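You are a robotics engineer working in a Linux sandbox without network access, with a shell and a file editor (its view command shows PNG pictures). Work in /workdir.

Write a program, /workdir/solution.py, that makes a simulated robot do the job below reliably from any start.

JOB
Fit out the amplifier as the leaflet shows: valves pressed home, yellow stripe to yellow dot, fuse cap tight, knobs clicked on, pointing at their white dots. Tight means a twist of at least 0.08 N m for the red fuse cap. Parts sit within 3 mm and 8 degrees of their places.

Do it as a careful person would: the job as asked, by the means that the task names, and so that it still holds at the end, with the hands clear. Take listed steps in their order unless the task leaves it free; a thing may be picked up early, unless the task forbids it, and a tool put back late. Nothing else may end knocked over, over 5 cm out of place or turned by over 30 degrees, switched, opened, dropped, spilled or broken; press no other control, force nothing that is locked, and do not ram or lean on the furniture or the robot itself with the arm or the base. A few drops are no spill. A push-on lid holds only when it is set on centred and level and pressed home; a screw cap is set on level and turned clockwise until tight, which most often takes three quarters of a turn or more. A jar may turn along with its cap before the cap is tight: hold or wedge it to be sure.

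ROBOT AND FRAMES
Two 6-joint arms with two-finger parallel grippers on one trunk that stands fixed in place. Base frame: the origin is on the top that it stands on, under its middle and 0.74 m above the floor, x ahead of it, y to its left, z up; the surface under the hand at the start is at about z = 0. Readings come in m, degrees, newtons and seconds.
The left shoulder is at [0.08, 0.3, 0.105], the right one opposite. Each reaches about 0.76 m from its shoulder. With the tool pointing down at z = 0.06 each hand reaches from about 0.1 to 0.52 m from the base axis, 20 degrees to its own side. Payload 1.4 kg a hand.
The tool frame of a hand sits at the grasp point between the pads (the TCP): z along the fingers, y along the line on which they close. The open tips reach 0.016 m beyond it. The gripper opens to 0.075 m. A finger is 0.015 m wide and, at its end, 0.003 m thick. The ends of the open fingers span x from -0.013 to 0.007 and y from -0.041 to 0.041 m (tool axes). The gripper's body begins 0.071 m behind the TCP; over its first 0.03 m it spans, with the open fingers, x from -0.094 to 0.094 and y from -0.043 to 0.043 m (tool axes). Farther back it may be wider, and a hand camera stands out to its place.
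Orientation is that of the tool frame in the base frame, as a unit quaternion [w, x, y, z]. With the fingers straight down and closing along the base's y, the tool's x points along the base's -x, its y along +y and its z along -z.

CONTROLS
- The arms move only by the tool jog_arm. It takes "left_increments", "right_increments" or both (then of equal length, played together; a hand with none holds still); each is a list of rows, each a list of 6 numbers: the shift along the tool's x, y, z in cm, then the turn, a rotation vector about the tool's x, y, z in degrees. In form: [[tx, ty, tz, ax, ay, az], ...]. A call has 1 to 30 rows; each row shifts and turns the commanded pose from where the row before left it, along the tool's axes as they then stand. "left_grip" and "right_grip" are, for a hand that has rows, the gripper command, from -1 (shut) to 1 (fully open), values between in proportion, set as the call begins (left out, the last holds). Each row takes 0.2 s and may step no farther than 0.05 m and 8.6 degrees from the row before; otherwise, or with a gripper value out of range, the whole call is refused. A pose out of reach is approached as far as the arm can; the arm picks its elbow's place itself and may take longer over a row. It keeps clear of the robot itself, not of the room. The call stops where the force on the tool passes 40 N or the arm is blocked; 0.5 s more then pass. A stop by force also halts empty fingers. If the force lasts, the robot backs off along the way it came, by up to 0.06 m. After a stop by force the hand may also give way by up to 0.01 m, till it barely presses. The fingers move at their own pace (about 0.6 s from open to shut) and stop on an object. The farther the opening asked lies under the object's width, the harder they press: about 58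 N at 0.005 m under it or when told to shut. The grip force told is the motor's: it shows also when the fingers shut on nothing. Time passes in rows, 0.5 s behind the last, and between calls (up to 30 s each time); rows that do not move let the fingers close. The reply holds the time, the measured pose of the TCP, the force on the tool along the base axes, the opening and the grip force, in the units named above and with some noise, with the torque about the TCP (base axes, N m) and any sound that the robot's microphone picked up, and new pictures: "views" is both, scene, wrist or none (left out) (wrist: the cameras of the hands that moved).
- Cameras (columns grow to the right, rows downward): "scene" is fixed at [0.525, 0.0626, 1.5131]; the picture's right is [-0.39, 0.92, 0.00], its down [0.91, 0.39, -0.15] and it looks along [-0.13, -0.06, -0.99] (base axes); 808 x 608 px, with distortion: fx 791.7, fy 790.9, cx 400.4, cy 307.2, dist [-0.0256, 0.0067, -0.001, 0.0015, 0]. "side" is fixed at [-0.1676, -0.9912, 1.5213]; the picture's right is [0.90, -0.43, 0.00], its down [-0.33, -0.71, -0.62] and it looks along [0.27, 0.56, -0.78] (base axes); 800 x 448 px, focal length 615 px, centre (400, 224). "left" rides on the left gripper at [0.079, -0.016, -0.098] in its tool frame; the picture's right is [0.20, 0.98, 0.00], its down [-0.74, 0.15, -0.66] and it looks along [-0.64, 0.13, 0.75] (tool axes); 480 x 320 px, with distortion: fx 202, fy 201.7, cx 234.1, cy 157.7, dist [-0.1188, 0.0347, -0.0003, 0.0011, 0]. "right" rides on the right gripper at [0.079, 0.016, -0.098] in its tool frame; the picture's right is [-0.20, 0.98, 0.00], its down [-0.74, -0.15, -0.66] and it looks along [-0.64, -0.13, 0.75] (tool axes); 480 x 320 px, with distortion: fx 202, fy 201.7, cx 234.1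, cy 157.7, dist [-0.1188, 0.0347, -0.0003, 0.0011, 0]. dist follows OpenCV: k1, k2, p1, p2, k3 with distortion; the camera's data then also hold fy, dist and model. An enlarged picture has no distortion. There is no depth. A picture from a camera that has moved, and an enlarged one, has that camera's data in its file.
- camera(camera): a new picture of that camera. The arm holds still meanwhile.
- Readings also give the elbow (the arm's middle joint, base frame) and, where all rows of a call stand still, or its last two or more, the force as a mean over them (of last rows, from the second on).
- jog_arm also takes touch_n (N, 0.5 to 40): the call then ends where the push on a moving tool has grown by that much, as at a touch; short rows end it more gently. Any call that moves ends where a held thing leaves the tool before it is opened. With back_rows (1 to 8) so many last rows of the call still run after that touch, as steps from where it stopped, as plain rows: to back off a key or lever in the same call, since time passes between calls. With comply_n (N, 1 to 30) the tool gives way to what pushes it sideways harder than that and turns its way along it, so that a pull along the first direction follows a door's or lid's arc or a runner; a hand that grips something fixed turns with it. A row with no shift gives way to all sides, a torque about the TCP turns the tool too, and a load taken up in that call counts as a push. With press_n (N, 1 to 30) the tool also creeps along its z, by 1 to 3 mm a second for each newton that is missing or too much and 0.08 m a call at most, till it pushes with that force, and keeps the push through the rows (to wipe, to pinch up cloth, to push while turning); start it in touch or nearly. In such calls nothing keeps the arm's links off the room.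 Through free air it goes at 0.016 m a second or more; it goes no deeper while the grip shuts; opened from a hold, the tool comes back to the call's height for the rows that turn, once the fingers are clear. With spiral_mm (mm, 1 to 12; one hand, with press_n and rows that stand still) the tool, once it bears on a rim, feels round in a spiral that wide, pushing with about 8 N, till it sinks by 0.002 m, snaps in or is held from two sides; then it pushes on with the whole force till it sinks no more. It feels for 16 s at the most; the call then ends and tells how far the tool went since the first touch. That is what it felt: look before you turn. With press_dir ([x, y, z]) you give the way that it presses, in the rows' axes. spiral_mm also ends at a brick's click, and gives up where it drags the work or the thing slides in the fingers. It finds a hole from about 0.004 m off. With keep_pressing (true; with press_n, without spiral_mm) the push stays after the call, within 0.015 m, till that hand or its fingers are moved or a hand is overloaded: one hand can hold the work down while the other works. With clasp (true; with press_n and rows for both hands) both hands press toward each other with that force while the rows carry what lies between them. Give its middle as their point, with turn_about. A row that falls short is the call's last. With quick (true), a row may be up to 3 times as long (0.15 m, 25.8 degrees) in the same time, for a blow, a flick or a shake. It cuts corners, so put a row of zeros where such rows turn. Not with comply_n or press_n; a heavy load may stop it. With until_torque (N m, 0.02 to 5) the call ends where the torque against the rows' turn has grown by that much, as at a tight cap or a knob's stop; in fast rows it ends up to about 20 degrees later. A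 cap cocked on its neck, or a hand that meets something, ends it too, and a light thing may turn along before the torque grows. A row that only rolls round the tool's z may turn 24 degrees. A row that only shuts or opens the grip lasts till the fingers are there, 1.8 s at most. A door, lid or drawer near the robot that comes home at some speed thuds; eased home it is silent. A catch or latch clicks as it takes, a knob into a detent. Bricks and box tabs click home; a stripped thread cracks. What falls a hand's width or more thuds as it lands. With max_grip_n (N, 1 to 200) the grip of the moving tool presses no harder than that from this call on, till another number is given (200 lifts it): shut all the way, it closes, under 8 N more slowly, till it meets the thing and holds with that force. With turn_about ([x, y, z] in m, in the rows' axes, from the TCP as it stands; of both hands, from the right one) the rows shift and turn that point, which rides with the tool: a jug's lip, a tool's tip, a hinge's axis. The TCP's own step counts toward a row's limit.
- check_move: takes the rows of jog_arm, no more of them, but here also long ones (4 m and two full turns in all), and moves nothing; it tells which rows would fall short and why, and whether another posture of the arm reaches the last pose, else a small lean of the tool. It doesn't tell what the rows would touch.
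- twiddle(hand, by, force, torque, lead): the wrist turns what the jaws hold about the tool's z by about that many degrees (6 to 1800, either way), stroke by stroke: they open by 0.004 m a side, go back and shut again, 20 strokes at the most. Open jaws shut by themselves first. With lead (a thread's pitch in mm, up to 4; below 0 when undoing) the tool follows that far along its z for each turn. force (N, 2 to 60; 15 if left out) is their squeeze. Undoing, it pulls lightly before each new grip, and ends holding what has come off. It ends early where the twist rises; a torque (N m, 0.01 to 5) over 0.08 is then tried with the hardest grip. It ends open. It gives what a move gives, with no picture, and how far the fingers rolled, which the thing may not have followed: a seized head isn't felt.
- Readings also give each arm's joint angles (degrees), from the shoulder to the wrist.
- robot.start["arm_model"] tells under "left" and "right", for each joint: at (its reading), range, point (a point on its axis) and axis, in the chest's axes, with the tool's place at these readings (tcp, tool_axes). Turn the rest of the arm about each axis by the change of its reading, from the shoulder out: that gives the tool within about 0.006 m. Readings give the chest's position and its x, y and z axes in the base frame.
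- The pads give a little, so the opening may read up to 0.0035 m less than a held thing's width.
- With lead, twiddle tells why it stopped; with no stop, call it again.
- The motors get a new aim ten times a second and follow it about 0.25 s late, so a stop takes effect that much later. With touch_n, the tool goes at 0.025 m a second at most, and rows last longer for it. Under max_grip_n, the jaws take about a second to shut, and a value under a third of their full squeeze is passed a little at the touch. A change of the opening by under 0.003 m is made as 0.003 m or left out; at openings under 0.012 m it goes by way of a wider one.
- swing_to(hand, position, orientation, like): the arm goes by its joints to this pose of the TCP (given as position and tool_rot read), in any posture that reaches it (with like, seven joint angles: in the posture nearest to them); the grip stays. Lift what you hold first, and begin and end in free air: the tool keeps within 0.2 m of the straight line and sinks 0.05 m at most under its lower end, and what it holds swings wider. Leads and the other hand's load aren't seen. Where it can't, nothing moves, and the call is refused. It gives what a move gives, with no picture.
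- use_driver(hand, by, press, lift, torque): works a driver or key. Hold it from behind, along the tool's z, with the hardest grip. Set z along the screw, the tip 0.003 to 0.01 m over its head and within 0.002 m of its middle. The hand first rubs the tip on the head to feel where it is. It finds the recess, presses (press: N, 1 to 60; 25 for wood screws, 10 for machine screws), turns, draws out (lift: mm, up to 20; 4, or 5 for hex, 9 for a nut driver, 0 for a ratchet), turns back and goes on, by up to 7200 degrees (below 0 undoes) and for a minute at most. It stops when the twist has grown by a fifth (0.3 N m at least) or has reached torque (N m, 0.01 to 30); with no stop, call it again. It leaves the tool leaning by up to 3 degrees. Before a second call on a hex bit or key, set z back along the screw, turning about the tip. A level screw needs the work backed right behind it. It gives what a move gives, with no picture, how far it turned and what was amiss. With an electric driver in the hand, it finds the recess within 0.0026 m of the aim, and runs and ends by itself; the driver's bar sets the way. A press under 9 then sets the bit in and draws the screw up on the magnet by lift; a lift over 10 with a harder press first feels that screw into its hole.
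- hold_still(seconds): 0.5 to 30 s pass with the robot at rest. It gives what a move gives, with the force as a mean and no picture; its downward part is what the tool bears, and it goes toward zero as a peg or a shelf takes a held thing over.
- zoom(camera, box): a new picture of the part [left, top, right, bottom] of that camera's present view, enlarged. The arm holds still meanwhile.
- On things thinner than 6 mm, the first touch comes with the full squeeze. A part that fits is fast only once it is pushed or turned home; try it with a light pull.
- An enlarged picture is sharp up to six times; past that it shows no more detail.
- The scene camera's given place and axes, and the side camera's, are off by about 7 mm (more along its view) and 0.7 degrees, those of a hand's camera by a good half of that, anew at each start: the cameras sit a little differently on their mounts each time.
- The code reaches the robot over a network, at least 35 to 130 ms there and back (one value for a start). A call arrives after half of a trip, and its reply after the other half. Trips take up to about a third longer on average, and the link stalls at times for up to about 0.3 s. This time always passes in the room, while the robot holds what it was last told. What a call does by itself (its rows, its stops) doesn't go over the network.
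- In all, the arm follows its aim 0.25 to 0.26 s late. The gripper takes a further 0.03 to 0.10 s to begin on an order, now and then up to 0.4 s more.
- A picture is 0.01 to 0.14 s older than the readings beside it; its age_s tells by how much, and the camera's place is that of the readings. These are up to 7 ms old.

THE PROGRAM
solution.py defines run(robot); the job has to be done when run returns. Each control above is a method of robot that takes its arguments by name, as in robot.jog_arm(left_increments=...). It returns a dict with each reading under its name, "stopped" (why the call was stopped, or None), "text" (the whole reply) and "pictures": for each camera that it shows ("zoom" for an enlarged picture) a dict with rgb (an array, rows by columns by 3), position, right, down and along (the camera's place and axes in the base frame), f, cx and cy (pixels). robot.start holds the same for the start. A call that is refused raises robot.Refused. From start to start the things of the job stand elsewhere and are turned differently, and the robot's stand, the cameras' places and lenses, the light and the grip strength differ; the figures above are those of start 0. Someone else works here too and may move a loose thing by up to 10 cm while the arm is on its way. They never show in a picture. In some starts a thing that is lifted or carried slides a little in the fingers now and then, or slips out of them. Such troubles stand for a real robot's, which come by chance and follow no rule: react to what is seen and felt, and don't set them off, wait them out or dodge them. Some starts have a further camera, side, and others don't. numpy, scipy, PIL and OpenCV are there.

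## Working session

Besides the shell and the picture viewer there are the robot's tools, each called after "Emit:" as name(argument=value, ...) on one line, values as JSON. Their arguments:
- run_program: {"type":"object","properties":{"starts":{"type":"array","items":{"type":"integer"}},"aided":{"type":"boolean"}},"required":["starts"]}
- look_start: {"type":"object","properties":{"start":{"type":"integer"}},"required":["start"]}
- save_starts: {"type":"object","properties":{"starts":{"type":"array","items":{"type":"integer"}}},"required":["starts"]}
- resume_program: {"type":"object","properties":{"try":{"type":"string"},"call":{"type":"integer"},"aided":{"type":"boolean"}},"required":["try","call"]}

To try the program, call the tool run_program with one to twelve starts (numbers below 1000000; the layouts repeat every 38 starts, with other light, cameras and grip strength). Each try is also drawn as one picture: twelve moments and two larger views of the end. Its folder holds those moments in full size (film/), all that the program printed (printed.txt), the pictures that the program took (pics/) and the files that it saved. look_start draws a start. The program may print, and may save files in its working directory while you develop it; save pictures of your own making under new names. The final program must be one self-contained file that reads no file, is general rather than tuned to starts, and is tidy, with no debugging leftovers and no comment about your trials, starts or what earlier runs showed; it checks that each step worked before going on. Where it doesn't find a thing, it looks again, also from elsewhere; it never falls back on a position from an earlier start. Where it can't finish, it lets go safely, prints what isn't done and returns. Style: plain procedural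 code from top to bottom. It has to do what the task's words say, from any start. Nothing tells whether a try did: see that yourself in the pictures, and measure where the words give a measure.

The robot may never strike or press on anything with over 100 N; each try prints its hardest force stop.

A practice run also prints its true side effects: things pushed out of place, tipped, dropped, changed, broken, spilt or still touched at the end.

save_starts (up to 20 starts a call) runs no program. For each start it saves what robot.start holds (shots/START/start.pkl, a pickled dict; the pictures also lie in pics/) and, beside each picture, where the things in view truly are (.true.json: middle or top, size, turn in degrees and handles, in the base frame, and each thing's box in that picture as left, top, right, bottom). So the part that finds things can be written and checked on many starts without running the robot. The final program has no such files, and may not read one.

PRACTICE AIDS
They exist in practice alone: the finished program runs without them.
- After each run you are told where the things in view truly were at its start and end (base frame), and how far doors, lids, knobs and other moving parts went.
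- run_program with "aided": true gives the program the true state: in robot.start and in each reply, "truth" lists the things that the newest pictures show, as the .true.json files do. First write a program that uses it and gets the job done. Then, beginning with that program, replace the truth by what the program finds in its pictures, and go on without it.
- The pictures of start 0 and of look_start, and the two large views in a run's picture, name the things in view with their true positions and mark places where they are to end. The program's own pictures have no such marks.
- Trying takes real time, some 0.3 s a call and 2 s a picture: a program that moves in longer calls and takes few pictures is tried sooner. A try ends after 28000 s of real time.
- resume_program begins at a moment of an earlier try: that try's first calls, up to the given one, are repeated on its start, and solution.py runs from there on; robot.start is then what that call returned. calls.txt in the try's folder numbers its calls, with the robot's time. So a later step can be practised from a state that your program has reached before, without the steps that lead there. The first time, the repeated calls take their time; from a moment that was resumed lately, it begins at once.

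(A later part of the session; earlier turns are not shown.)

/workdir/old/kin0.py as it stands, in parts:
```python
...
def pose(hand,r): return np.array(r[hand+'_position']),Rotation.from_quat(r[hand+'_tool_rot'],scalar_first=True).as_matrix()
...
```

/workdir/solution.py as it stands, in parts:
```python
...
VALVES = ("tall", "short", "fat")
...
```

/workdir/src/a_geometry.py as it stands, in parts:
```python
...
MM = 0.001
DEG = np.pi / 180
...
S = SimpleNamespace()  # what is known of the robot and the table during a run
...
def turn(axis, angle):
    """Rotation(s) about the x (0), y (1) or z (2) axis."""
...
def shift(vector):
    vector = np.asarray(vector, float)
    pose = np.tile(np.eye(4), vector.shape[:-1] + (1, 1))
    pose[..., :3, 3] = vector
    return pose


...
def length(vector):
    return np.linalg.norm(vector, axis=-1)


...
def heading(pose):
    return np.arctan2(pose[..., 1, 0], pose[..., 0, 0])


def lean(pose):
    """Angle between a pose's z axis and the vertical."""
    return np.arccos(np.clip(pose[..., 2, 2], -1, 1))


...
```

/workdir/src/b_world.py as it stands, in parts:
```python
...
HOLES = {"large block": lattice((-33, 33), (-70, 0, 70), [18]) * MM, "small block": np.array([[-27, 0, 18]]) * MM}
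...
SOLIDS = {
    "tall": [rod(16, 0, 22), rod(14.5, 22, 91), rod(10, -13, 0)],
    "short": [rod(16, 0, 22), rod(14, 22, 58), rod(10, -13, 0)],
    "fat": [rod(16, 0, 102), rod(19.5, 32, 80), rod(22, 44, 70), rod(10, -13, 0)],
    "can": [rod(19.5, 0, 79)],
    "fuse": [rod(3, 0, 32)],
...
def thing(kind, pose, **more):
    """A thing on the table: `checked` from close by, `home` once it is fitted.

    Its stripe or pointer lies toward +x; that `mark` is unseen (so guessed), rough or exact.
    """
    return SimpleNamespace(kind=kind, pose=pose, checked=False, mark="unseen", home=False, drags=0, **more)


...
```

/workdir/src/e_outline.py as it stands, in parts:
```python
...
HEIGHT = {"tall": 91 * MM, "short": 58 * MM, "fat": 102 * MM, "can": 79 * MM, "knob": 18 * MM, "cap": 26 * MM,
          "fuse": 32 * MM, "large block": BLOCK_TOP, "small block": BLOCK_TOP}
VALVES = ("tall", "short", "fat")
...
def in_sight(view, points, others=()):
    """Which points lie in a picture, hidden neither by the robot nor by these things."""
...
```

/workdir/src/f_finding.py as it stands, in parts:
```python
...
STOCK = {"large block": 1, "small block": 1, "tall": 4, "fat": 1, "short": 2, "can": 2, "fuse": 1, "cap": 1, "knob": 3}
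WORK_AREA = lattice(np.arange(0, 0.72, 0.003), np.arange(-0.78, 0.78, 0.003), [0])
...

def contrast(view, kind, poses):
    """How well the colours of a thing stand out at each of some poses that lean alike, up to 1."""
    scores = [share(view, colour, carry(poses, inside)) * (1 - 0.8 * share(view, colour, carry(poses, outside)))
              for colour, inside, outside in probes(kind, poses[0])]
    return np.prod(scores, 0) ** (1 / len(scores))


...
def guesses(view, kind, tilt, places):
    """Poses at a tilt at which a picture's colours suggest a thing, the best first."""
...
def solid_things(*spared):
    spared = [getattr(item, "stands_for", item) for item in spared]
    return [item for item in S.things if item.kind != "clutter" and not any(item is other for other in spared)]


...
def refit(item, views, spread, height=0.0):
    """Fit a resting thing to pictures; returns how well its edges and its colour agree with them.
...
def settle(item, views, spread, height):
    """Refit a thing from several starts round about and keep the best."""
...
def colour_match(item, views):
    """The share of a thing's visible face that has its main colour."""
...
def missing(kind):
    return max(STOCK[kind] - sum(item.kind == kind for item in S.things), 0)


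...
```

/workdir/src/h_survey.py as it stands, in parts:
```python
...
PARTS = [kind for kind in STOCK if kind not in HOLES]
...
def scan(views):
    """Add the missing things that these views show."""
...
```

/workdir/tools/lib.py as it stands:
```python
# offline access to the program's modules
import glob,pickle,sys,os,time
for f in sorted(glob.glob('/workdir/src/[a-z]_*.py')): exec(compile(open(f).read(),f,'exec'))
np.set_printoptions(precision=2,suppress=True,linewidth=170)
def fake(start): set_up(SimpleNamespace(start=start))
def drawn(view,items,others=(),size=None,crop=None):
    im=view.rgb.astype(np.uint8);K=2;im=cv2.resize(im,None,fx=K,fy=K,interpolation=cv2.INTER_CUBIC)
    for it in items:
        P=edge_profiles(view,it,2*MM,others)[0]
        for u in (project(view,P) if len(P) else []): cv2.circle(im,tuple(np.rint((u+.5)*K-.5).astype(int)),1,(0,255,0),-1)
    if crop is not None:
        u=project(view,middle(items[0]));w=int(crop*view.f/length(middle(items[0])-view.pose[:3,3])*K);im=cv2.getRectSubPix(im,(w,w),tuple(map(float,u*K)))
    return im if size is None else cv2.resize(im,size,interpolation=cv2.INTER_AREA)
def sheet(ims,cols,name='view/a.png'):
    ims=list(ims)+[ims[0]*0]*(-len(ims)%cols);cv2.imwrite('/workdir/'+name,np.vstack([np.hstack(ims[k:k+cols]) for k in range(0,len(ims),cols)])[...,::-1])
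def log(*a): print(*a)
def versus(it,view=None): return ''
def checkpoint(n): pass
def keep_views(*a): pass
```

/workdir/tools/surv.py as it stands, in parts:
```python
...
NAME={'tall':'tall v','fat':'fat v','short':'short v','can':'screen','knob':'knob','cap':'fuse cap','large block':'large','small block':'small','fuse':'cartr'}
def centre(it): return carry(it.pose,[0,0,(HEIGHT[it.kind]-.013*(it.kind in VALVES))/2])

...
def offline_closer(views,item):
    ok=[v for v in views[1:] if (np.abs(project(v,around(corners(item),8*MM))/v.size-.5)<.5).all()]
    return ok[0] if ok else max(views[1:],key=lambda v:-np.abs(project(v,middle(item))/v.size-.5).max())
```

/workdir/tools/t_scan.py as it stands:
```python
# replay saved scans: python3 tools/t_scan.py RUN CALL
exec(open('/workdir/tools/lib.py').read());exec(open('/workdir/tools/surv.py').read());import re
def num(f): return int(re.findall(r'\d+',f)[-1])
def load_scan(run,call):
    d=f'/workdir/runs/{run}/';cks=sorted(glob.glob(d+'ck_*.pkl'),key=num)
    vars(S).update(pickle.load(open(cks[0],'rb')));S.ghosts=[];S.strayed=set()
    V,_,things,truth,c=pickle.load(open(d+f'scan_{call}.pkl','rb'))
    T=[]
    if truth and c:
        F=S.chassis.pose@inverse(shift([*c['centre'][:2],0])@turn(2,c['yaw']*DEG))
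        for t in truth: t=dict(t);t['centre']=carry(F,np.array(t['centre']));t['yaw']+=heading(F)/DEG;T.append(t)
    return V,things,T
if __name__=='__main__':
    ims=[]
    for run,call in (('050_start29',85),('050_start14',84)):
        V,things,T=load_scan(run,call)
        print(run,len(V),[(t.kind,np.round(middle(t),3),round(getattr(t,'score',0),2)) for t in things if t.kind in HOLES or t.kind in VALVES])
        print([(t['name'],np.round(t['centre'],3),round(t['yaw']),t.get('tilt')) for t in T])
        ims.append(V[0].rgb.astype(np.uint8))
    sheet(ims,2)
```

View /workdir/view/a.png

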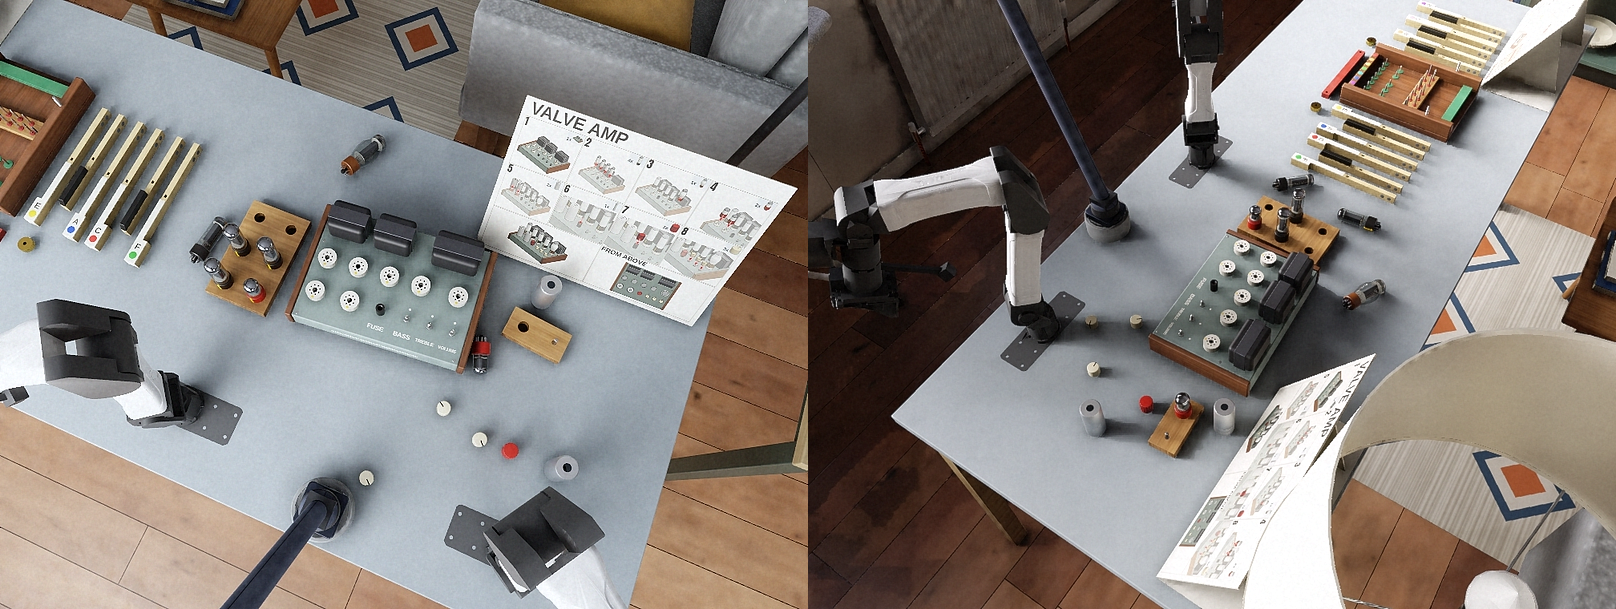

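```bash
cd /workdir; export OMP_NUM_THREADS=1 OPENBLAS_NUM_THREADS=1; cat > /tmp/d1.py <<'E'
exec(open('/workdir/tools/t_scan.py').read().replace("__name__=='__main__'","0"))
closer=offline_closer
V,things,T=load_scan('050_start29',85)
view=V[0]
for kind in HOLES:
    G=guesses(view,kind,0,WORK_AREA[::2])
    for p in G:
        it=thing(kind,p);v=closer(V,it);c=contrast(view,kind,p[None])[0]
        s=refit(it,[v],3*MM);s2=settle(it,[v],3*MM,0)
        print(kind,np.round(p[:3,3],3),round(heading(p)/DEG),'contrast',round(c,2),'refit',round(s,2),'settle',round(s2,2),'colour',round(colour_match(it,[v]),2),np.round(it.pose[:3,3],3),round(heading(it.pose)/DEG))
print(HOLES,SOLIDS['large block'])
p=shift([.335,.25,0])@turn(2,-91*DEG)
it=thing('large block',p);v=closer(V,it);print('true contrast',contrast(view,'large block',p[None]),settle(it,[v],3*MM,0),it.pose[:3,3],colour_match(it,[v]))
m=view.colours['wood'];a=np.dstack([m]*3)
sheet([drawn(v,[it],size=(808,608)),a],2)
E
python3 /tmp/d1.py; cat src/e_outline.py
```

```text
large block [ 0.22 -0.69  0.  ] 108 contrast 0.69 refit 0.13 settle 0.15 colour 0.73 [ 0.24 -0.69 -0.  ] 105
large block [0.37 0.25 0.  ] 92 contrast 0.68 refit 0.28 settle 0.28 colour 0.52 [ 0.37  0.26 -0.  ] 89
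large block [ 0.21 -0.67  0.  ] 112 contrast 0.64 refit 0.17 settle 0.17 colour 0.91 [ 0.21 -0.67  0.  ] 115
large block [ 0.19 -0.61  0.  ] 116 contrast 0.63 refit 0.17 settle 0.17 colour 0.89 [ 0.18 -0.6  -0.  ] 115
small block [ 0.41 -0.24  0.  ] 84 contrast 1.0 refit 0.52 settle 0.52 colour 0.91 [ 0.41 -0.24 -0.  ] 83
small block [0.43 0.29 0.  ] 88 contrast 0.84 refit 0.5 settle 0.5 colour 0.91 [0.44 0.28 0.  ] 87
small block [0.34 0.29 0.  ] 92 contrast 0.75 refit 0.3 settle 0.33 colour 0.67 [0.35 0.28 0.  ] 89
small block [0.43 0.25 0.  ] 84 contrast 0.68 refit 0.26 settle 0.32 colour 0.73 [ 0.44  0.24 -0.  ] 89
{'large block': array([[-0.03, -0.07,  0.02],
       [-0.03,  0.  ,  0.02],
       [-0.03,  0.07,  0.02],
       [ 0.03, -0.07,  0.02],
       [ 0.03,  0.  ,  0.02],
       [ 0.03,  0.07,  0.02]]), 'small block': array([[-0.03,  0.  ,  0.02]])} [(array([0.  , 0.  , 0.01]), array([0.06, 0.1 , 0.01]), 0.0)]
true contrast [0.4] 0.2057432811841723 [0.32 0.25 0.  ] 0.4005882263183594


# ---------------------------------------------------------------- fitting outlines to pictures

# What shows of each round part, in mm.  Sides: height and radius at both ends, and a
# weight; rims: height, radius and a weight.
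VALVE_SIDES, VALVE_RIMS = [(1.5, 15.7, 19, 15.75, 2.0), (-10, 4, -2, 4, 0.3)], [(0.3, 15.65, 1.5)]
SIDES = {
    "tall": VALVE_SIDES + [(25, 14.2, 80, 14.3, 0.5)],
    "short": VALVE_SIDES + [(25, 13.4, 48, 13.5, 0.5)],
    "fat": VALVE_SIDES + [(26, 15.4, 53, 21.7, 0.5), (63, 21.6, 80, 15.6, 0.4), (83, 15.5, 92, 15.5, 0.3)],
    "can": [(2, 19.45, 74, 19.45, 0.7)],
    "knob": [(1, 12.1, 16.5, 12.1, 1.0)],
    "cap": [(4, 13, 22, 13, 1.0)],
    "fuse": [(1, 3.05, 6, 3.05, 1.0), (8, 2.9, 24, 2.9, 0.5), (26, 3.05, 31, 3.05, 2.0)],
}
RIMS = {
    "tall": VALVE_RIMS + [(20.1, 15.8, 0.4), (32.3, 12.3, 0.5), (75, 12.3, 0.4)],
    "short": VALVE_RIMS + [(19.4, 15.9, 0.5), (26.3, 11.8, 0.4), (45.1, 11.5, 0.4)],
    "fat": VALVE_RIMS + [(20.3, 15.7, 0.6), (35.3, 13.4, 0.4), (84, 13, 0.4)],
    "can": [(0, 19.4, 0.7), (79, 17.3, 1.0), (79, 6.7, 3.0)],
    "knob": [(0.3, 12.1, 1.0), (17.4, 11.9, 1.0)],
    "cap": [(0, 12.4, 1.0), (25.6, 12.1, 1.0)],
    "fuse": [(0.4, 2.95, 1.0), (25.5, 3.0, 1.0), (31.6, 2.95, 1.0)],
}
DOMES = {"tall": (82.5, 13.7, 6.3, 0.8), "short": (50, 13.1, 7, 0.8), "fat": (93, 14, 8, 0.8)}
HEIGHT = {"tall": 91 * MM, "short": 58 * MM, "fat": 102 * MM, "can": 79 * MM, "knob": 18 * MM, "cap": 26 * MM,
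          "fuse": 32 * MM, "large block": BLOCK_TOP, "small block": BLOCK_TOP}
VALVES = ("tall", "short", "fat")
OPAQUE = {kind: [rod(15.3, 0.6, 19.5), rod(13.8, 1, 21.5), rod(6, 26, z), rod(radius - 1.5, z, z + 4)]
          for kind, (z, radius, _, _) in DOMES.items()}
OPAQUE.update(can=[rod(18.5, 0.5, 75), rod(16.5, 70, 78.5)], knob=[rod(11.4, 0.5, 17.3)], cap=[rod(11.9, 0.5, 25.3)],
              fuse=[rod(2.6, 0.5, 31.4)])
OPAQUE.update({kind: [(centre, half - 0.5 * MM, 0) for centre, half, _ in SOLIDS[kind]] for kind in HOLES})


def middle(item):
    return carry(item.pose, HEIGHT[item.kind] / 2 * UP)


def circle(z, radius, weight, x=0.0, y=0.0):
    angle = np.linspace(0, 2 * np.pi, int(2.5 * radius) + 6, endpoint=False)
    cos, sin, one = np.cos(angle), np.sin(angle), np.ones(len(angle))
    return np.c_[x + radius * cos, y + radius * sin, z * one, -sin, cos, 0 * one, weight * one]


def block_edges(kind):
    x, y, _ = SOLIDS[kind][0][1] / MM
    rows = [lattice(np.arange(4 - x, x, 5), (-y, y), (0, 18), [1], [0], [0], [0.5]),
            lattice((-x, x), np.arange(4 - y, y, 5), (0, 18), [0], [1], [0], [0.5])]
    rows += [circle(18, 10.25, 1.0, *hole[:2] / MM) for hole in HOLES[kind]]
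    return rows + [circle(18, 4, 0.5, *FUSE_HOLE[:2] / MM)] * (kind == "small block")


def dome_edge(eye, z, radius, rise, weight):
    stretch = np.array([radius, radius, rise])
    toward = unit((eye - z * UP) / stretch)
    level = unit(np.cross(toward, [1e-6, 0, 1]))
    axes = np.array([level, np.cross(toward, level), toward])
    rows = circle(0, radius, weight)
    points, tangents = rows[:, :3] / radius @ axes * stretch, unit(rows[:, 3:6] @ axes * stretch)
    return np.c_[points + z * UP, tangents, rows[:, 6]][points[:, 2] > -1]


def round_edges(kind, eye):
    away, azimuth = np.hypot(*eye[:2]), np.arctan2(eye[1], eye[0])
    rows = [circle(*rim) for rim in RIMS[kind]] + ([dome_edge(eye, *DOMES[kind])] if kind in DOMES else [])
    for z0, r0, z1, r1, weight in SIDES[kind]:
        slope = (r1 - r0) / (z1 - z0)
        grazing = (r0 - slope * (z0 - eye[2])) / max(away, 1e-6)
        if abs(grazing) < 0.9:
            z = np.linspace(z0, z1, int((z1 - z0) / 2.5) + 2)
            for angle in azimuth + np.array([-1, 1]) * np.arccos(grazing):
                out = np.array([np.cos(angle), np.sin(angle), 0])
                points = np.outer(r0 + slope * (z - z0), out) + np.outer(z, UP)
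                rows.append(np.c_[points, np.tile(unit(slope * out + UP), (len(z), 1)), np.full(len(z), weight)])
        elif abs(slope) > 0.1:
            rows.append(circle(*((z0, r0) if r0 > r1 else (z1, r1)), weight))
    return rows


def outline(kind, eye):
    """Points on the edges that an eye (in the thing's frame) sees, their tangents and weights."""
    rows = np.vstack(block_edges(kind) if kind in HOLES else round_edges(kind, eye / MM))
    return rows[:, :3] * MM, rows[:, 3:6], rows[:, 6]


def robot_balls(view):
    """Balls in the world that cover the robot as it stands when a picture is taken."""
    found = []
    for hand, arm in S.arm.items():
        frames = true_frames(hand, view.joints if hand == view.camera else arm.joints)
        groups = [(6, finger_balls(arm.opening)), (6, body_balls(hand)[:-1 if hand == view.camera else None])]
        groups += [(k, np.array(balls) * MM) for k, balls in ARM_BALLS.items() if hand != view.camera]
        groups += [(k, lattice([0], [0], heights, [radius]) * MM)
                   for k, heights, radius in ((0, (-75, -45), 36), (1, (0, 45, 95), 44))]
        found += [np.c_[carry(frames[k], balls[:, :3]), balls[:, 3] * 1.15 + MM] for k, balls in groups]
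    return np.vstack(found)


def toward_eye(view, points):
    """Steps from each point toward a view's camera."""
    return points[:, None] + unit(view.pose[:3, 3] - points)[:, None] * np.geomspace(1.5 * MM, 0.12, 20)[:, None]


def facing(view, points, item):
    """Which points an item's own body leaves in sight."""
    return solid_distance(OPAQUE[item.kind], carry(inverse(item.pose), toward_eye(view, points))).min(1) > 0


def in_sight(view, points, others=()):
    """Which points lie in a picture, hidden neither by the robot nor by these things."""
    if len(points) > 2000:
        return in_batches(lambda some: in_sight(view, some, others), points, 2000)
    eye = view.pose[:3, 3]
    centres = view.robot[:, :3] - eye
    along = unit(points - eye) @ centres.T
    seen = ~((along > 0) & (along < length(points - eye)[:, None])
             & ((centres ** 2).sum(1) - along ** 2 < view.robot[:, 3] ** 2)).any(1)
    seen &= (np.abs(project(view, points) + 0.5 - view.size / 2) < view.size / 2 - 3).all(1)
    if others and seen.any():
        seen[seen] = gap(toward_eye(view, points[seen]), np.zeros(1), others, -1.0, 0.0) > -MM
    return seen


def edge_profiles(view, item, reach, others):
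    """How strong an edge the picture has across each visible point of an item's outline.

    Returns the points, the directions across, weights, strengths from 0 to 1 at 49
    offsets within the reach, and the weights of the points that other things hide.
    """
    eye = view.pose[:3, 3]
    points, tangents, weights = outline(item.kind, carry(inverse(item.pose), eye))
    points, tangents = carry(item.pose, points), tangents @ item.pose[:3, :3].T
    across = np.cross(tangents, unit(points - eye))
    weights, across = weights * length(across), unit(across)
    front, seen = facing(view, points, item), in_sight(view, points, others)
    covered = weights[front & ~seen]
    points, tangents, across, weights = (column[front & seen] for column in (points, tangents, across, weights))
    if not len(points):
        return points, across, weights, np.zeros((0, 49)), covered
    step, pixel = reach / 24, length(points - eye).mean() / view.f
    fine = int(np.ceil(step / pixel))
    blur = max(1.0 * pixel, 0.7 * step, 0.2 * MM)
    offsets = np.arange(-28 * fine, 28 * fine + 1) * step / fine
    grid = (points[:, None, None] + tangents[:, None, None] * np.linspace(-0.9, 0.9, 5)[:, None, None] * MM
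            + across[:, None, None] * offsets[:, None])
    colours = np.log(sample(view, grid).mean(1) + 25)
    slope = length(ndimage.gaussian_filter1d(colours, blur * fine / step, axis=1, order=1)) * blur * fine / step
    strength = np.nan_to_num(slope[:, 4 * fine:-4 * fine:fine])
    return points, across, weights, strength / (strength + 0.06), covered


def fit_outline(item, views, frame, doubt, others):
    """Move an item till its outline lies on the pictures' edges.

    `doubt` tells how far it may shift along and turn about the axes of `frame`.
    Returns the new pose and how well edges back the outline there, from 0 to 1.
    """
    doubt, state = np.array(doubt, float), np.zeros(6)
    trial = thing(item.kind, item.pose)
    spread = max(doubt[:3].max(), doubt[3:].max() * HEIGHT[item.kind] / 2)
    for reach, stepper in ((max(3 * spread, 4 * MM), best_step), (3.5 * MM, best_step), (2 * MM, fine_step),
                           (2 * MM, fine_step), (2 * MM, None)):
        points, across, weights, strength, covered = map(
            np.concatenate, zip(*(edge_profiles(view, trial, reach, others) for view in views)))
        if weights.sum() < 6:
            return item.pose, 0.0
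        if stepper:
            centre = carry(frame, doubt[:3] * state[:3])
            effect = np.c_[across @ frame[:3, :3], np.cross(points - centre, across) @ frame[:3, :3]] * doubt
            state = state + stepper(effect / (reach / 24), weights, strength, state)
            trial.pose = frame @ from_vector(doubt * state) @ inverse(frame) @ item.pose
    crests = (strength[:, 1:-1] > strength[:, :-2]) & (strength[:, 1:-1] >= strength[:, 2:])
    hits = (strength[:, 1:-1] * crests * np.exp(-0.5 * (np.arange(-23, 24) / 7) ** 2)).max(1)
    return trial.pose, hits @ weights / max(weights.sum(), 0.7 * (weights.sum() + covered.sum()))


def best_step(effect, weights, strength, state):
    """Random search, ever narrower, for the change of state that gathers most edge strength."""
    best = np.zeros(6)
    rows = np.arange(len(effect))
    shape = np.linalg.cholesky(np.linalg.inv(np.eye(6) + (effect.T * weights) @ effect / weights.sum() / 14 ** 2))
    for width in (1.0, 0.6, 0.35, 0.2, 0.1):
        smooth = ndimage.gaussian_filter1d(strength, 2.5 * width, axis=1)
        smooth[:, [0, -1]] = strength.mean(1, keepdims=True)
        steps = best + np.vstack([np.zeros(6), S.random.normal(0, width, (800, 6)) @ shape.T])
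        gathered = smooth[rows, np.clip(np.rint(steps @ effect.T).astype(int) + 24, 0, 48)] @ weights
        best = steps[(gathered - 0.25 * ((state + steps) ** 2).sum(1)).argmax()]
    return best


def fine_step(effect, weights, strength, state):
    """Robust least-squares change of state toward the nearest strong edges."""
    rows = np.arange(len(effect))
    place = np.clip((strength * np.exp(-0.5 * ((np.arange(49) - 24) / 16) ** 2)).argmax(1), 1, 47)
    for _ in range(3):
        a, b, c = (strength[rows, place + k] for k in (-1, 0, 1))
        place = np.clip(place + (c > b) * 1 - (a > b), 1, 47)
    offsets = place - 24 + np.clip((a - c) / np.minimum(2 * (a - 2 * b + c), -1e-6), -1, 1)
    change = np.zeros(6)
    for scale in (10, 6, 3.6, 3.6):
        trust = weights * (b / 6) ** 2 / (1 + ((offsets - effect @ change) / scale) ** 2)
        change = np.linalg.solve((effect.T * trust) @ effect + np.eye(6), (effect.T * trust) @ offsets - state)
    return changeTraceback (most recent call last):
  File "/tmp/d1.py", line 15, in <module>
    sheet([drawn(v,[it],size=(808,608)),a],2)
    ~~~~~^^^^^^^^^^^^^^^^^^^^^^^^^^^^^^^^^^^^
  File "<string>", line 15, in sheet
    return _nx.concatenate(arrs, 1, dtype=dtype, casting=casting)
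           ~~~~~~~~~~~~~~~^^^^^^^^^^^^^^^^^^^^^^^^^^^^^^^^^^^^^^^
ValueError: all the input array dimensions except for the concatenation axis must match exactly, but along dimension 0, the array at index 0 has size 608 and the array at index 1 has size 609
```

View /workdir/view/a.png

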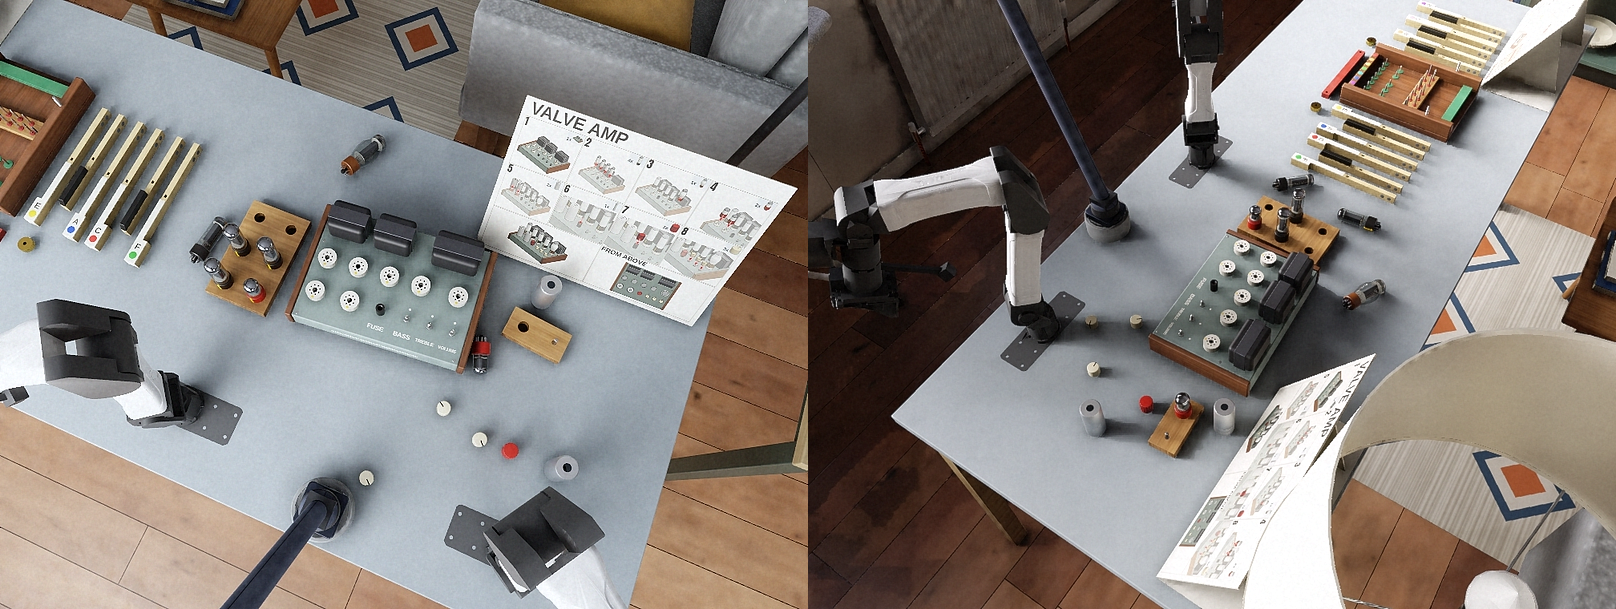

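```bash
cd /workdir; cmp solution.py old/solution_048.py && echo fallback in place; export OMP_NUM_THREADS=1 OPENBLAS_NUM_THREADS=1; cat > /tmp/d1.py <<'E'
exec(open('/workdir/tools/t_scan.py').read().replace("__name__=='__main__'","0"))
closer=offline_closer
V,things,T=load_scan('050_start29',85)
view=V[0]
p=shift([.37,.26,0])@turn(2,89*DEG)
it=thing('large block',p);v=closer(V,it);print('contrast',contrast(view,'large block',p[None]),settle(it,[v],3*MM,0),it.pose[:3,3],colour_match(it,[v]))
ims=[drawn(v,[it],size=(808,608))]
V,things,T=load_scan('050_start14',84)
b=[t for t in things if t.kind=='large block'][0];v=closer(V,b)
ims.append(drawn(v,[b]+[t for t in things if t.kind in VALVES],size=(808,608)))
sheet(ims,2)
E
python3 /tmp/d1.py
```

```text
fallback in place
contrast [0.46] 0.28323040962589685 [ 0.37  0.26 -0.  ] 0.5238095238095238
```

View /workdir/view/a.png

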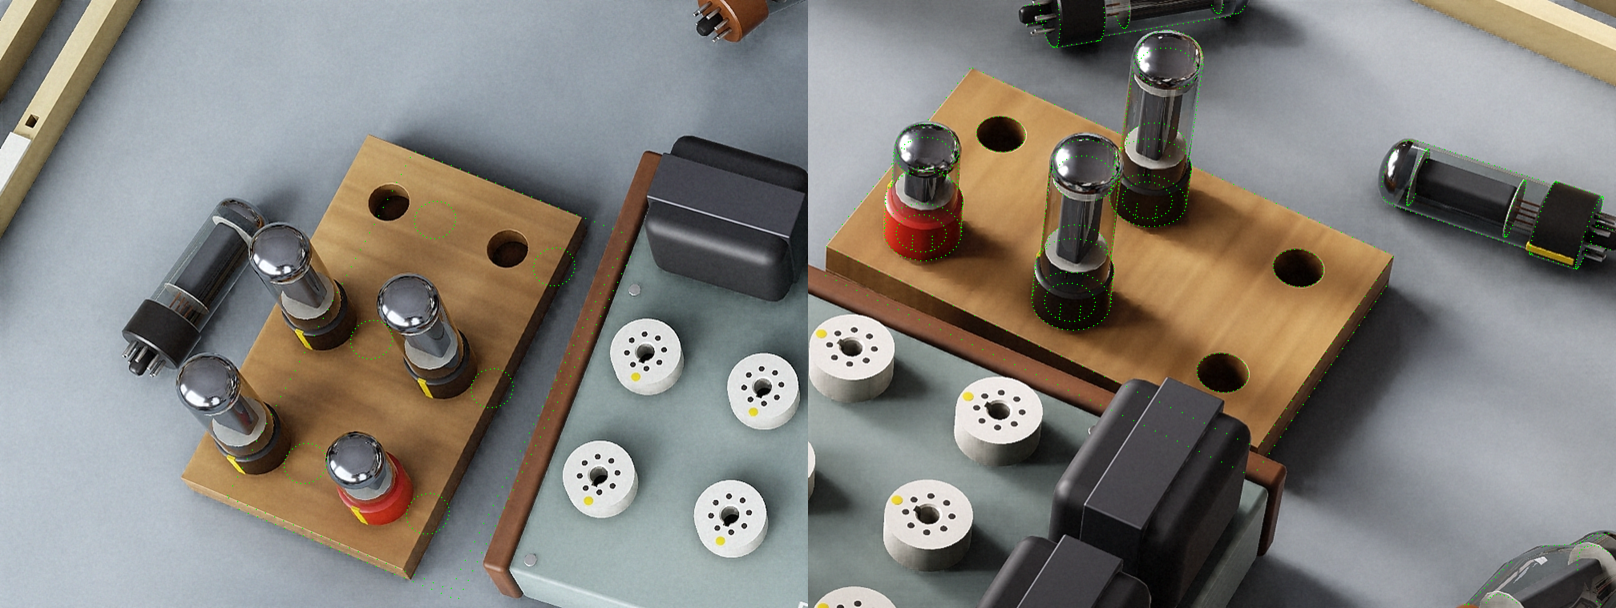

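```bash
cd /workdir; ls runs/*/scan_*.pkl | awk -F/ '{print $2}' | uniq -c | awk '{printf "%s ", $2}'; echo; cat tools/lay.py tools/par.sh tools/t_find.py; python3 - <<'E'
exec(open('/workdir/tools/lay.py').read())
for i in range(38):
    T=things(i)
    print(i,[t['name'][:2] for t in T if 'valve' in t['name'] and t['tilt']<3],end='; ')
E
du -sh runs; df -h /workdir | tail -1
```

```text
040_start40 040_start42 040_start43 040_start47 040_start48 040_start51 040_start60 040_start67 040_start68 040_start69 040_start73 042_start43 042_start48 042_start50 042_start51 042_start52 042_start53 042_start54 042_start56 042_start60 042_start67 042_start69 043_start50 043_start53 043_start54 043_start62 043_start63 043_start64 043_start65 043_start66 043_start67 043_start70 043_start73 044_start38 044_start39 044_start40 044_start41 044_start71 044_start72 044_start74 044_start75 045_start76 045_start77 045_start78 045_start79 045_start80 045_start81 045_start82 045_start83 045_start84 045_start85 045_start86 045_start87 047_start71 050_start113 050_start14 050_start265 050_start29 050_start43 050_start51 050_start6 050_start69 
import json,glob,pickle,sys
import numpy as np, cv2
def things(i):
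    th={}
    for f in glob.glob(f'/workdir/shots/{i}/pics/*.true.json'):
        for t in json.load(open(f))['things']:
            th[(t['name'],tuple(t['centre']))]=t
    return list(th.values())
if __name__=='__main__':
  tiles=[]
  for i in range(38):
    S=330
    im=np.full((300,480,3),255,np.uint8)
    P=lambda x,y:(int(240-y*S),int(260-x*S))
    for sy in(.3,-.3):
        cv2.circle(im,P(.06,sy),10,(0,0,0),-1);cv2.circle(im,P(.06,sy),int(.5*S),(200,200,200),1)
    cv2.circle(im,P(0,0),8,(0,0,0),1)
    n=0
    for t in things(i):
        c=t['centre'];a=np.radians(t['yaw']);s=t['size'];nm=t['name']
        u=np.array([np.cos(a),np.sin(a)]);v=np.array([-u[1],u[0]])
        if 'chassis' in nm or 'block' in nm:
            pts=[np.array(c[:2])+u*s[0]/2*p+v*s[1]/2*q for p,q in((1,1),(1,-1),(-1,-1),(-1,1))]
            cv2.polylines(im,[np.array([P(*p) for p in pts])],True,(0,120,0) if 'chas' in nm else (0,120,200),1)
            if 'chas' in nm:
                cv2.line(im,P(*pts[0]),P(*pts[3]),(0,0,0),5)
        else:
            n+=1
            col={'tall':(0,0,0),'fat ':(0,100,180),'shor':(0,0,255),'scre':(150,150,150),'crea':(0,200,200),'red ':(255,0,255),'cart':(255,0,0)}.get(nm[:4],(0,255,0))
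            if t['tilt']>30:
                cv2.line(im,P(*(np.array(c[:2])+v*s[2]/2)),P(*(np.array(c[:2])-v*s[2]/2)),col,4)
            else: cv2.circle(im,P(*c[:2]),max(2,int(s[0]/2*S)),col,-1)
    cv2.putText(im,f'{i} n={n}',(5,20),0,.6,(0,0,0),2);cv2.rectangle(im,(0,0),(479,299),(0,0,0),1)
    tiles.append(im)
  tiles+=[tiles[0]*0]*2
  for k in(0,20):
    cv2.imwrite(f'view/lay{k}.png',np.vstack([np.hstack(tiles[k+r*4:k+r*4+4]) for r in range(5)]))
#!/bin/sh
# par.sh script first last: run a test on two cores and make a sheet of what it drew
export OMP_NUM_THREADS=1 OPENBLAS_NUM_THREADS=1; cd /workdir; rm -f /tmp/ims?.pkl
python3 tools/$1.py $(seq $2 2 $3) > /tmp/a.txt 2>&1 &
python3 tools/$1.py $(seq $(($2+1)) 2 $3) > /tmp/b.txt 2>&1; wait; cat /tmp/a.txt /tmp/b.txt | sort -s -n -k1,1
python3 -c "
exec(open('tools/lib.py').read());I=sum([pickle.load(open(f,'rb')) for f in glob.glob('/tmp/ims?.pkl')],[])
if I:sheet(I[:48],2000//I[0].shape[1])"
exec(open('/workdir/tools/lib.py').read());exec(open('/workdir/tools/surv.py').read())
def closer(views,item): return max(views[1:],key=lambda v:-np.abs(project(v,middle(item))/v.size-.5).max())
ims=[]
for i in map(int,sys.argv[1:]):
    T,z=survey_data(i);t0=time.time();s=''
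    find(z,HOLES,.4);K=[k for k in STOCK if k not in HOLES];find(z,K,.5);find_in_holes(z);find(z,K,.38,True)
    for it in sorted(S.things[2:],key=lambda it:list(STOCK).index(it.kind)):
        d=min([length(centre(it)-t['centre']) for t in T if NAME[it.kind] in t['name']],default=.999)
        bad=d>.005 and not(d==.999 and it.kind in HOLES)
        s+=' %s%d%s'%(it.kind[:2],it.score*100,'!%d'%(d*1000) if bad else '')
        if bad or it.score<.45 and lean(it.pose)>.1:im=drawn(closer(z,it),[it],(),(250,250),.15);cv2.putText(im,'%d %s %d %d'%(i,it.kind,it.score*100,d*1000),(3,15),0,.5,(255,255,0),2);ims.append(im)
    for kind in STOCK:
        for t in T:
            if NAME[kind] in t['name'] and not any(it.kind==kind and length(centre(it)-t['centre'])<.005 for it in S.things):
                s+=' MISS-'+kind;it=thing('knob',shift(t['centre']));im=drawn(closer(z,it),[thing('fuse',shift(t['centre']))],(),(250,250),.15);cv2.putText(im,'%d MISS %s'%(i,kind),(3,15),0,.5,(255,0,0),2);ims.append(im)
    map_clutter(z[0]);sp=[(it.kind[0],measure_spin(it,[closer(z,it)]),it) for it in S.things if it.kind in VALVES+('knob',)]
    for k,ok,it in sp:it.spun=ok
    pickle.dump(S.things,open(f'data/things{i}.pkl','wb'));s+=' |'+' '.join('%s%d'%(k,it.profile*100)+('(%d)'%(wrap(heading(it.pose)-min(T,key=lambda t:length(t['centre']-centre(it)))['yaw']*DEG)/DEG) if ok and lean(it.pose)<.1 else '') for k,ok,it in sp)
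    print(i,'%.0fs'%(time.time()-t0),s)
pickle.dump(ims,open('/tmp/ims%d.pkl'%(int(sys.argv[1])%2),'wb'))
0 ['ta', 'sh', 'la']; 1 ['ta', 'fa', 'la']; 2 ['ta', 'ta', 'sh', 'sm']; 3 ['ta', 'sh', 'sm']; 4 ['ta', 'ta', 'la']; 5 ['ta', 'fa', 'sh', 'la']; 6 ['ta', 'sh', 'sm']; 7 ['ta', 'fa']; 8 ['ta', 'sh', 'sh', 'sm']; 9 ['sh', 'la']; 10 ['sh', 'sm']; 11 ['ta', 'sh', 'sm']; 12 ['ta', 'fa', 'sh', 'la']; 13 ['ta']; 14 ['ta', 'ta', 'sh', 'sh', 'sm']; 15 ['ta', 'sh', 'la']; 16 ['ta', 'sh', 'sh', 'la']; 17 ['ta', 'ta', 'ta', 'sh', 'sm']; 18 ['ta', 'ta', 'la']; 19 ['ta', 'fa', 'sh', 'la']; 20 ['ta', 'ta', 'sh', 'sm']; 21 ['ta', 'ta', 'sh', 'sh', 'sm']; 22 ['ta', 'sh', 'sh', 'sm']; 23 ['ta', 'ta', 'sh']; 24 ['ta', 'ta', 'sh', 'sm']; 25 ['ta', 'ta', 'la']; 26 ['ta', 'sh', 'la']; 27 ['ta', 'sh', 'la']; 28 ['ta', 'sh', 'sm']; 29 ['ta', 'ta', 'ta', 'sh', 'la']; 30 ['ta', 'sh', 'la']; 31 ['ta', 'ta', 'sh', 'sh', 'la']; 32 ['ta', 'fa', 'sh', 'la']; 33 ['ta', 'sh', 'sh', 'la']; 34 ['ta', 'sh', 'la']; 35 ['ta', 'ta']; 36 ['ta', 'ta', 'fa', 'sh', 'sm']; 37 ['ta', 'sm']; 35G	runs
/dev/vda        252G   37G   45G  46% /
```

```bash
cd /workdir; cat src/b_world.py | sed -n 1,120p; cat dev/surv2.py; cat dev/full.py
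```

```text
# ---------------------------------------------------------------- shapes

# The chassis frame has x along the long side and y toward the transformers.
PLATE, SOCKET_TOP, HOLDER_TOP, SHAFT_TOP = 52 * MM, 66 * MM, 74 * MM, 68 * MM
SOCKETS = np.array([[x, y, SOCKET_TOP / MM] for x, y in
                    ((-124, 6), (-66, 6), (-8, 6), (50, 6), (118, 6), (-124, -58), (-60, -58))]) * MM
HOLDER = np.array([-4 * MM, -58 * MM, HOLDER_TOP])
SHAFTS = np.array([[x, -58, SHAFT_TOP / MM] for x in (44, 85, 126)]) * MM
YELLOW_DOTS = SOCKETS - [0, 13.5 * MM, 0]
WHITE_DOTS = np.array([[x, -39 * MM, PLATE] for x in SHAFTS[:, 0]])
LEAD, THREAD = 1.5 * MM, 4.5 * MM  # how far the fuse cap goes down in one turn, and in all
KEY_PLAY = 13 * DEG  # how far a valve can turn either way in its socket
BLOCK_TOP = 18 * MM
HOLES = {"large block": lattice((-33, 33), (-70, 0, 70), [18]) * MM, "small block": np.array([[-27, 0, 18]]) * MM}
FUSE_HOLE = np.array([33, 0, 18]) * MM
CELL, CLUTTER_TOP = 2 * MM, 26 * MM


def box(x, y, z, rounding=0.0):
    """A solid from its spans in mm; `rounding` rounds its upright edges."""
    spans = np.array([x, y, z]) * MM
    return spans.mean(1), (spans[:, 1] - spans[:, 0]) / 2, rounding * MM


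def rod(radius, bottom, top, x=0.0, y=0.0):
    return box((x - radius, x + radius), (y - radius, y + radius), (bottom, top), radius)


SOLIDS = {
    "tall": [rod(16, 0, 22), rod(14.5, 22, 91), rod(10, -13, 0)],
    "short": [rod(16, 0, 22), rod(14, 22, 58), rod(10, -13, 0)],
    "fat": [rod(16, 0, 102), rod(19.5, 32, 80), rod(22, 44, 70), rod(10, -13, 0)],
    "can": [rod(19.5, 0, 79)],
    "fuse": [rod(3, 0, 32)],
    "cap": [rod(13, 0, 26)],
    "knob": [rod(12, 0, 18)],
    "large block": [box((-60, 60), (-100, 100), (0, 18))],
    "small block": [box((-56, 56), (-28, 28), (0, 18))],
    "chassis": ([box((-164, 164), (-112, 112), (0, PLATE / MM + 2)), rod(8, 0, HOLDER_TOP / MM, *HOLDER[:2] / MM)]
                + [box(x, (50, 105), (0, 104), 5) for x in ((-144, -72), (-56, 16), (54, 143))]
                + [rod(17, 0, z, x, y) for x, y, z in SOCKETS / MM]
                + [rod(3, 0, z, x, y) for x, y, z in SHAFTS / MM]),
    "leaflet": [box((-220, 220), (-10, 305), (-120, 8))],
    "clutter": [box((0, 760), (0, 1600), (0, CLUTTER_TOP / MM))],
    "mast": [rod(58, 0, 80), rod(42, 0, 900)],
    "pedestal": [rod(36, -105, 35), box((-37, 37), (-100, 100), (-105, -101))],
    "base": [box((-36, 36), (-100, 100), (-105, -38), 30)],  # the robot keeps its hand clear of this
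    "upper arm": [box((-32, 32), (-42, 42), (-32, 300), 15)],
    "forearm": [box((-35, 40), (-40, 40), (-35, 90), 10), box((0, 215), (-34, 34), (25, 92), 10)],
    "hand": [box((-150, 110), (-70, 70), (-280, 20), 30)],
}
CORNERS = {kind: np.concatenate([centre + half * lattice((-1, 1), (-1, 1), (-1, 1)) for centre, half, _ in solids])
           for kind, solids in SOLIDS.items()}


def thing(kind, pose, **more):
    """A thing on the table: `checked` from close by, `home` once it is fitted.

    Its stripe or pointer lies toward +x; that `mark` is unseen (so guessed), rough or exact.
    """
    return SimpleNamespace(kind=kind, pose=pose, checked=False, mark="unseen", home=False, drags=0, **more)


def stand_in(item, **changes):
    """A copy of a thing to try changes on."""
    return SimpleNamespace(**{"stands_for": item, **vars(item), **changes})


def solid_distance(solids, points):
    """Signed distance of points from a set of solids."""
    nearest = np.inf
    for centre, half, rounding in solids:
        x, y, z = (np.abs(points[..., k] - centre[k]) - half[k] for k in range(3))
        x, y = x + rounding, y + rounding
        flat = np.hypot(np.maximum(x, 0), np.maximum(y, 0)) + np.minimum(np.maximum(x, y), 0) - rounding
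        solid = np.hypot(np.maximum(flat, 0), np.maximum(z, 0)) + np.minimum(np.maximum(flat, z), 0)
        nearest = np.minimum(nearest, solid)
    return nearest


def clutter_distance(item, points):
    """Distance of points from the things that are no part of the job, as mapped on the table."""
    cells = np.clip(np.rint(points[:, :2] / CELL).astype(int), 0, np.array(item.map.shape) - 1)
    flat, z = item.map[cells[:, 0], cells[:, 1]], points[:, 2] - CLUTTER_TOP
    return np.hypot(np.maximum(flat, 0), np.maximum(z, 0)) + np.minimum(np.maximum(flat, z), 0)


def corners(item):
    return carry(item.pose, CORNERS[item.kind])


def gap(points, radii, things, table, enough=0.05):
    """Least gap between each set of balls (n, m, 3) and the things or the table, if not enough."""
    flat, size = points.reshape(-1, 3), np.broadcast_to(radii, points.shape[:-1]).ravel()
    low, high = np.ascontiguousarray(flat.T) - size - enough, np.ascontiguousarray(flat.T) + size + enough
    least, most, nearest = low.min(1, initial=9), high.max(1, initial=-9), flat[:, 2] - table
    for item in things:
        hull = corners(item)
        start, end = hull.min(0), hull.max(0)
        if (start < most).all() and (end > least).all():
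            near = np.flatnonzero((low[2] < end[2]) & (low[0] < end[0]) & (high[0] > start[0])
                                  & (low[1] < end[1]) & (high[1] > start[1]))
            local = carry(inverse(item.pose), flat[near])
            found = (clutter_distance(item, local) if item.kind == "clutter"
                     else solid_distance(SOLIDS[item.kind], local))
            nearest[near] = np.minimum(nearest[near], found)
    return (nearest - size).reshape(points.shape[:-1]).min(-1, initial=enough)


def finger_back(z):
    """The x of a finger's slanting edge at this z, both in mm in the tool frame."""
    return np.interp(z, (-52, -36, -10, 16), (-93, -55, -30, -6))


def finger_balls(opening):
    """Rows of x, y, z and radius that outline the fingers in the tool frame."""
    rows = []
    for z in (16.5, 11, 5, -2, -10, -18, -26, -35, -44, -53):
def run(robot):
    S.calls=0;set_up(Counted(robot));S.truth=robot.start.get('truth');t0=time.process_time()
    for h in SIDE: rise(h)
    find_chassis()
    for h in SIDE:
        calibrate(h);m=fit_arm(h);log(h,len(m),m.round(1),time.process_time()-t0)
        travel(h,parked(h))
    checkpoint('cal')
    V=[look('scene')]
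    for x,y in lattice((.17,.47),(-.55,-.28,0,.28,.55)):
        if in_frame('scene',S.scene_pose,np.array([x,y,0]),-100):V.append(look('scene',lattice((x-.17,x+.17),(y-.16,y+.16),[0.02])))
    keep('views',([slim(v) for v in V],S.truth,robot.start.get('truth')))
def run(robot):
    begin(robot)
    guarded(lambda: (prepare(), work()))
```

```bash
cd /workdir; export OMP_NUM_THREADS=1 OPENBLAS_NUM_THREADS=1; cat > tools/t_first.py <<'E'
# replay the first scene scan of all saved dev runs and compare with the truth: t_first.py PART OF [pattern]
exec(open('/workdir/tools/t_scan.py').read().replace("__name__=='__main__'","0"))
closer=offline_closer
def enlarged(views,spot): return offline_closer(views,thing('knob',shift(spot)))
def log(*a): pass
part,of=int(sys.argv[1]),int(sys.argv[2]);pat=sys.argv[3:] or ['*']
runs=sorted({f.split('/')[3] for p in pat for f in glob.glob(f'/workdir/runs/{p}/scan_*.pkl')})
for run in runs[part::of]:
    call=min(map(num,glob.glob(f'/workdir/runs/{run}/scan_*.pkl')));cks=sorted(map(num,glob.glob(f'/workdir/runs/{run}/ck_*.pkl')))
    if not cks or not 0<call-cks[0]<45: continue
    V,things,T=load_scan(run,call)
    if V[0].camera!='scene' or not T or len(S.things)>2: continue
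    t0=time.time();scan(V);s=''
    for it in sorted(S.things[2:],key=lambda it:list(STOCK).index(it.kind)):
        C=[t for t in T if NAME[it.kind] in t['name']];t=min(C,key=lambda t:length(centre(it)-t['centre']),default=None)
        bad=t and length(centre(it)-t['centre'])>.007
        s+=' %s%s%d%s'%(it.kind[:2],'^'*(it.kind in VALVES and lean(it.pose)<.1),it.score*100,'!%d'%(length(centre(it)-t['centre'])*1000) if bad else '')
    for kind in STOCK:
        if kind in HOLES and missing(kind): s+=' MISS-'+kind
        for t in T:
            if kind in PARTS and NAME[kind] in t['name'] and not any(it.kind==kind and length(centre(it)-t['centre'])<.007 for it in S.things):
                s+=' MISS-%s%s%s'%(kind,'^'*(t['tilt']<5 and kind in VALVES),'' if in_sight(V[0],t['centre'][None],solid_things()[:2])[0] else '(hid)')
    print(run,'%.0fs'%(time.time()-t0),s,flush=True)
E
(python3 tools/t_first.py 0 2 > /tmp/f0.txt 2>&1 & python3 tools/t_first.py 1 2 > /tmp/f1.txt 2>&1; wait); sort /tmp/f0.txt /tmp/f1.txt > data/first_base.txt; grep -c . data/first_base.txt; grep -E '!|MISS|rror' data/first_base.txt | cut -c1-200
```

```text
10
    s+=' %s%s%d%s'%(it.kind[:2],'^'*(it.kind in VALVES and lean(it.pose)<.1),it.score*100,'!%d'%(length(centre(it)-t['centre'])*1000) if bad else '')
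    s+=' %s%s%d%s'%(it.kind[:2],'^'*(it.kind in VALVES and lean(it.pose)<.1),it.score*100,'!%d'%(length(centre(it)-t['centre'])*1000) if bad else '')
TypeError: can't multiply sequence by non-int of type 'numpy.bool'
TypeError: can't multiply sequence by non-int of type 'numpy.bool'
```

```bash
cd /workdir; export OMP_NUM_THREADS=1 OPENBLAS_NUM_THREADS=1; sed -i "s/'^'\*(it.kind in VALVES and lean(it.pose)<.1)/'^'*bool(it.kind in VALVES and lean(it.pose)<.1)/" tools/t_first.py
time (python3 tools/t_first.py 0 2 > /tmp/f0.txt 2>&1 & python3 tools/t_first.py 1 2 > /tmp/f1.txt 2>&1; wait); sort /tmp/f0.txt /tmp/f1.txt > data/first_base.txt; grep -c . data/first_base.txt; grep -E '!|MISS|rror' data/first_base.txt | cut -c1-200
```

```text
Still running in the background as job /tmp/bash_jobs.1000/b75d8a94d95b (pid 29246).
```

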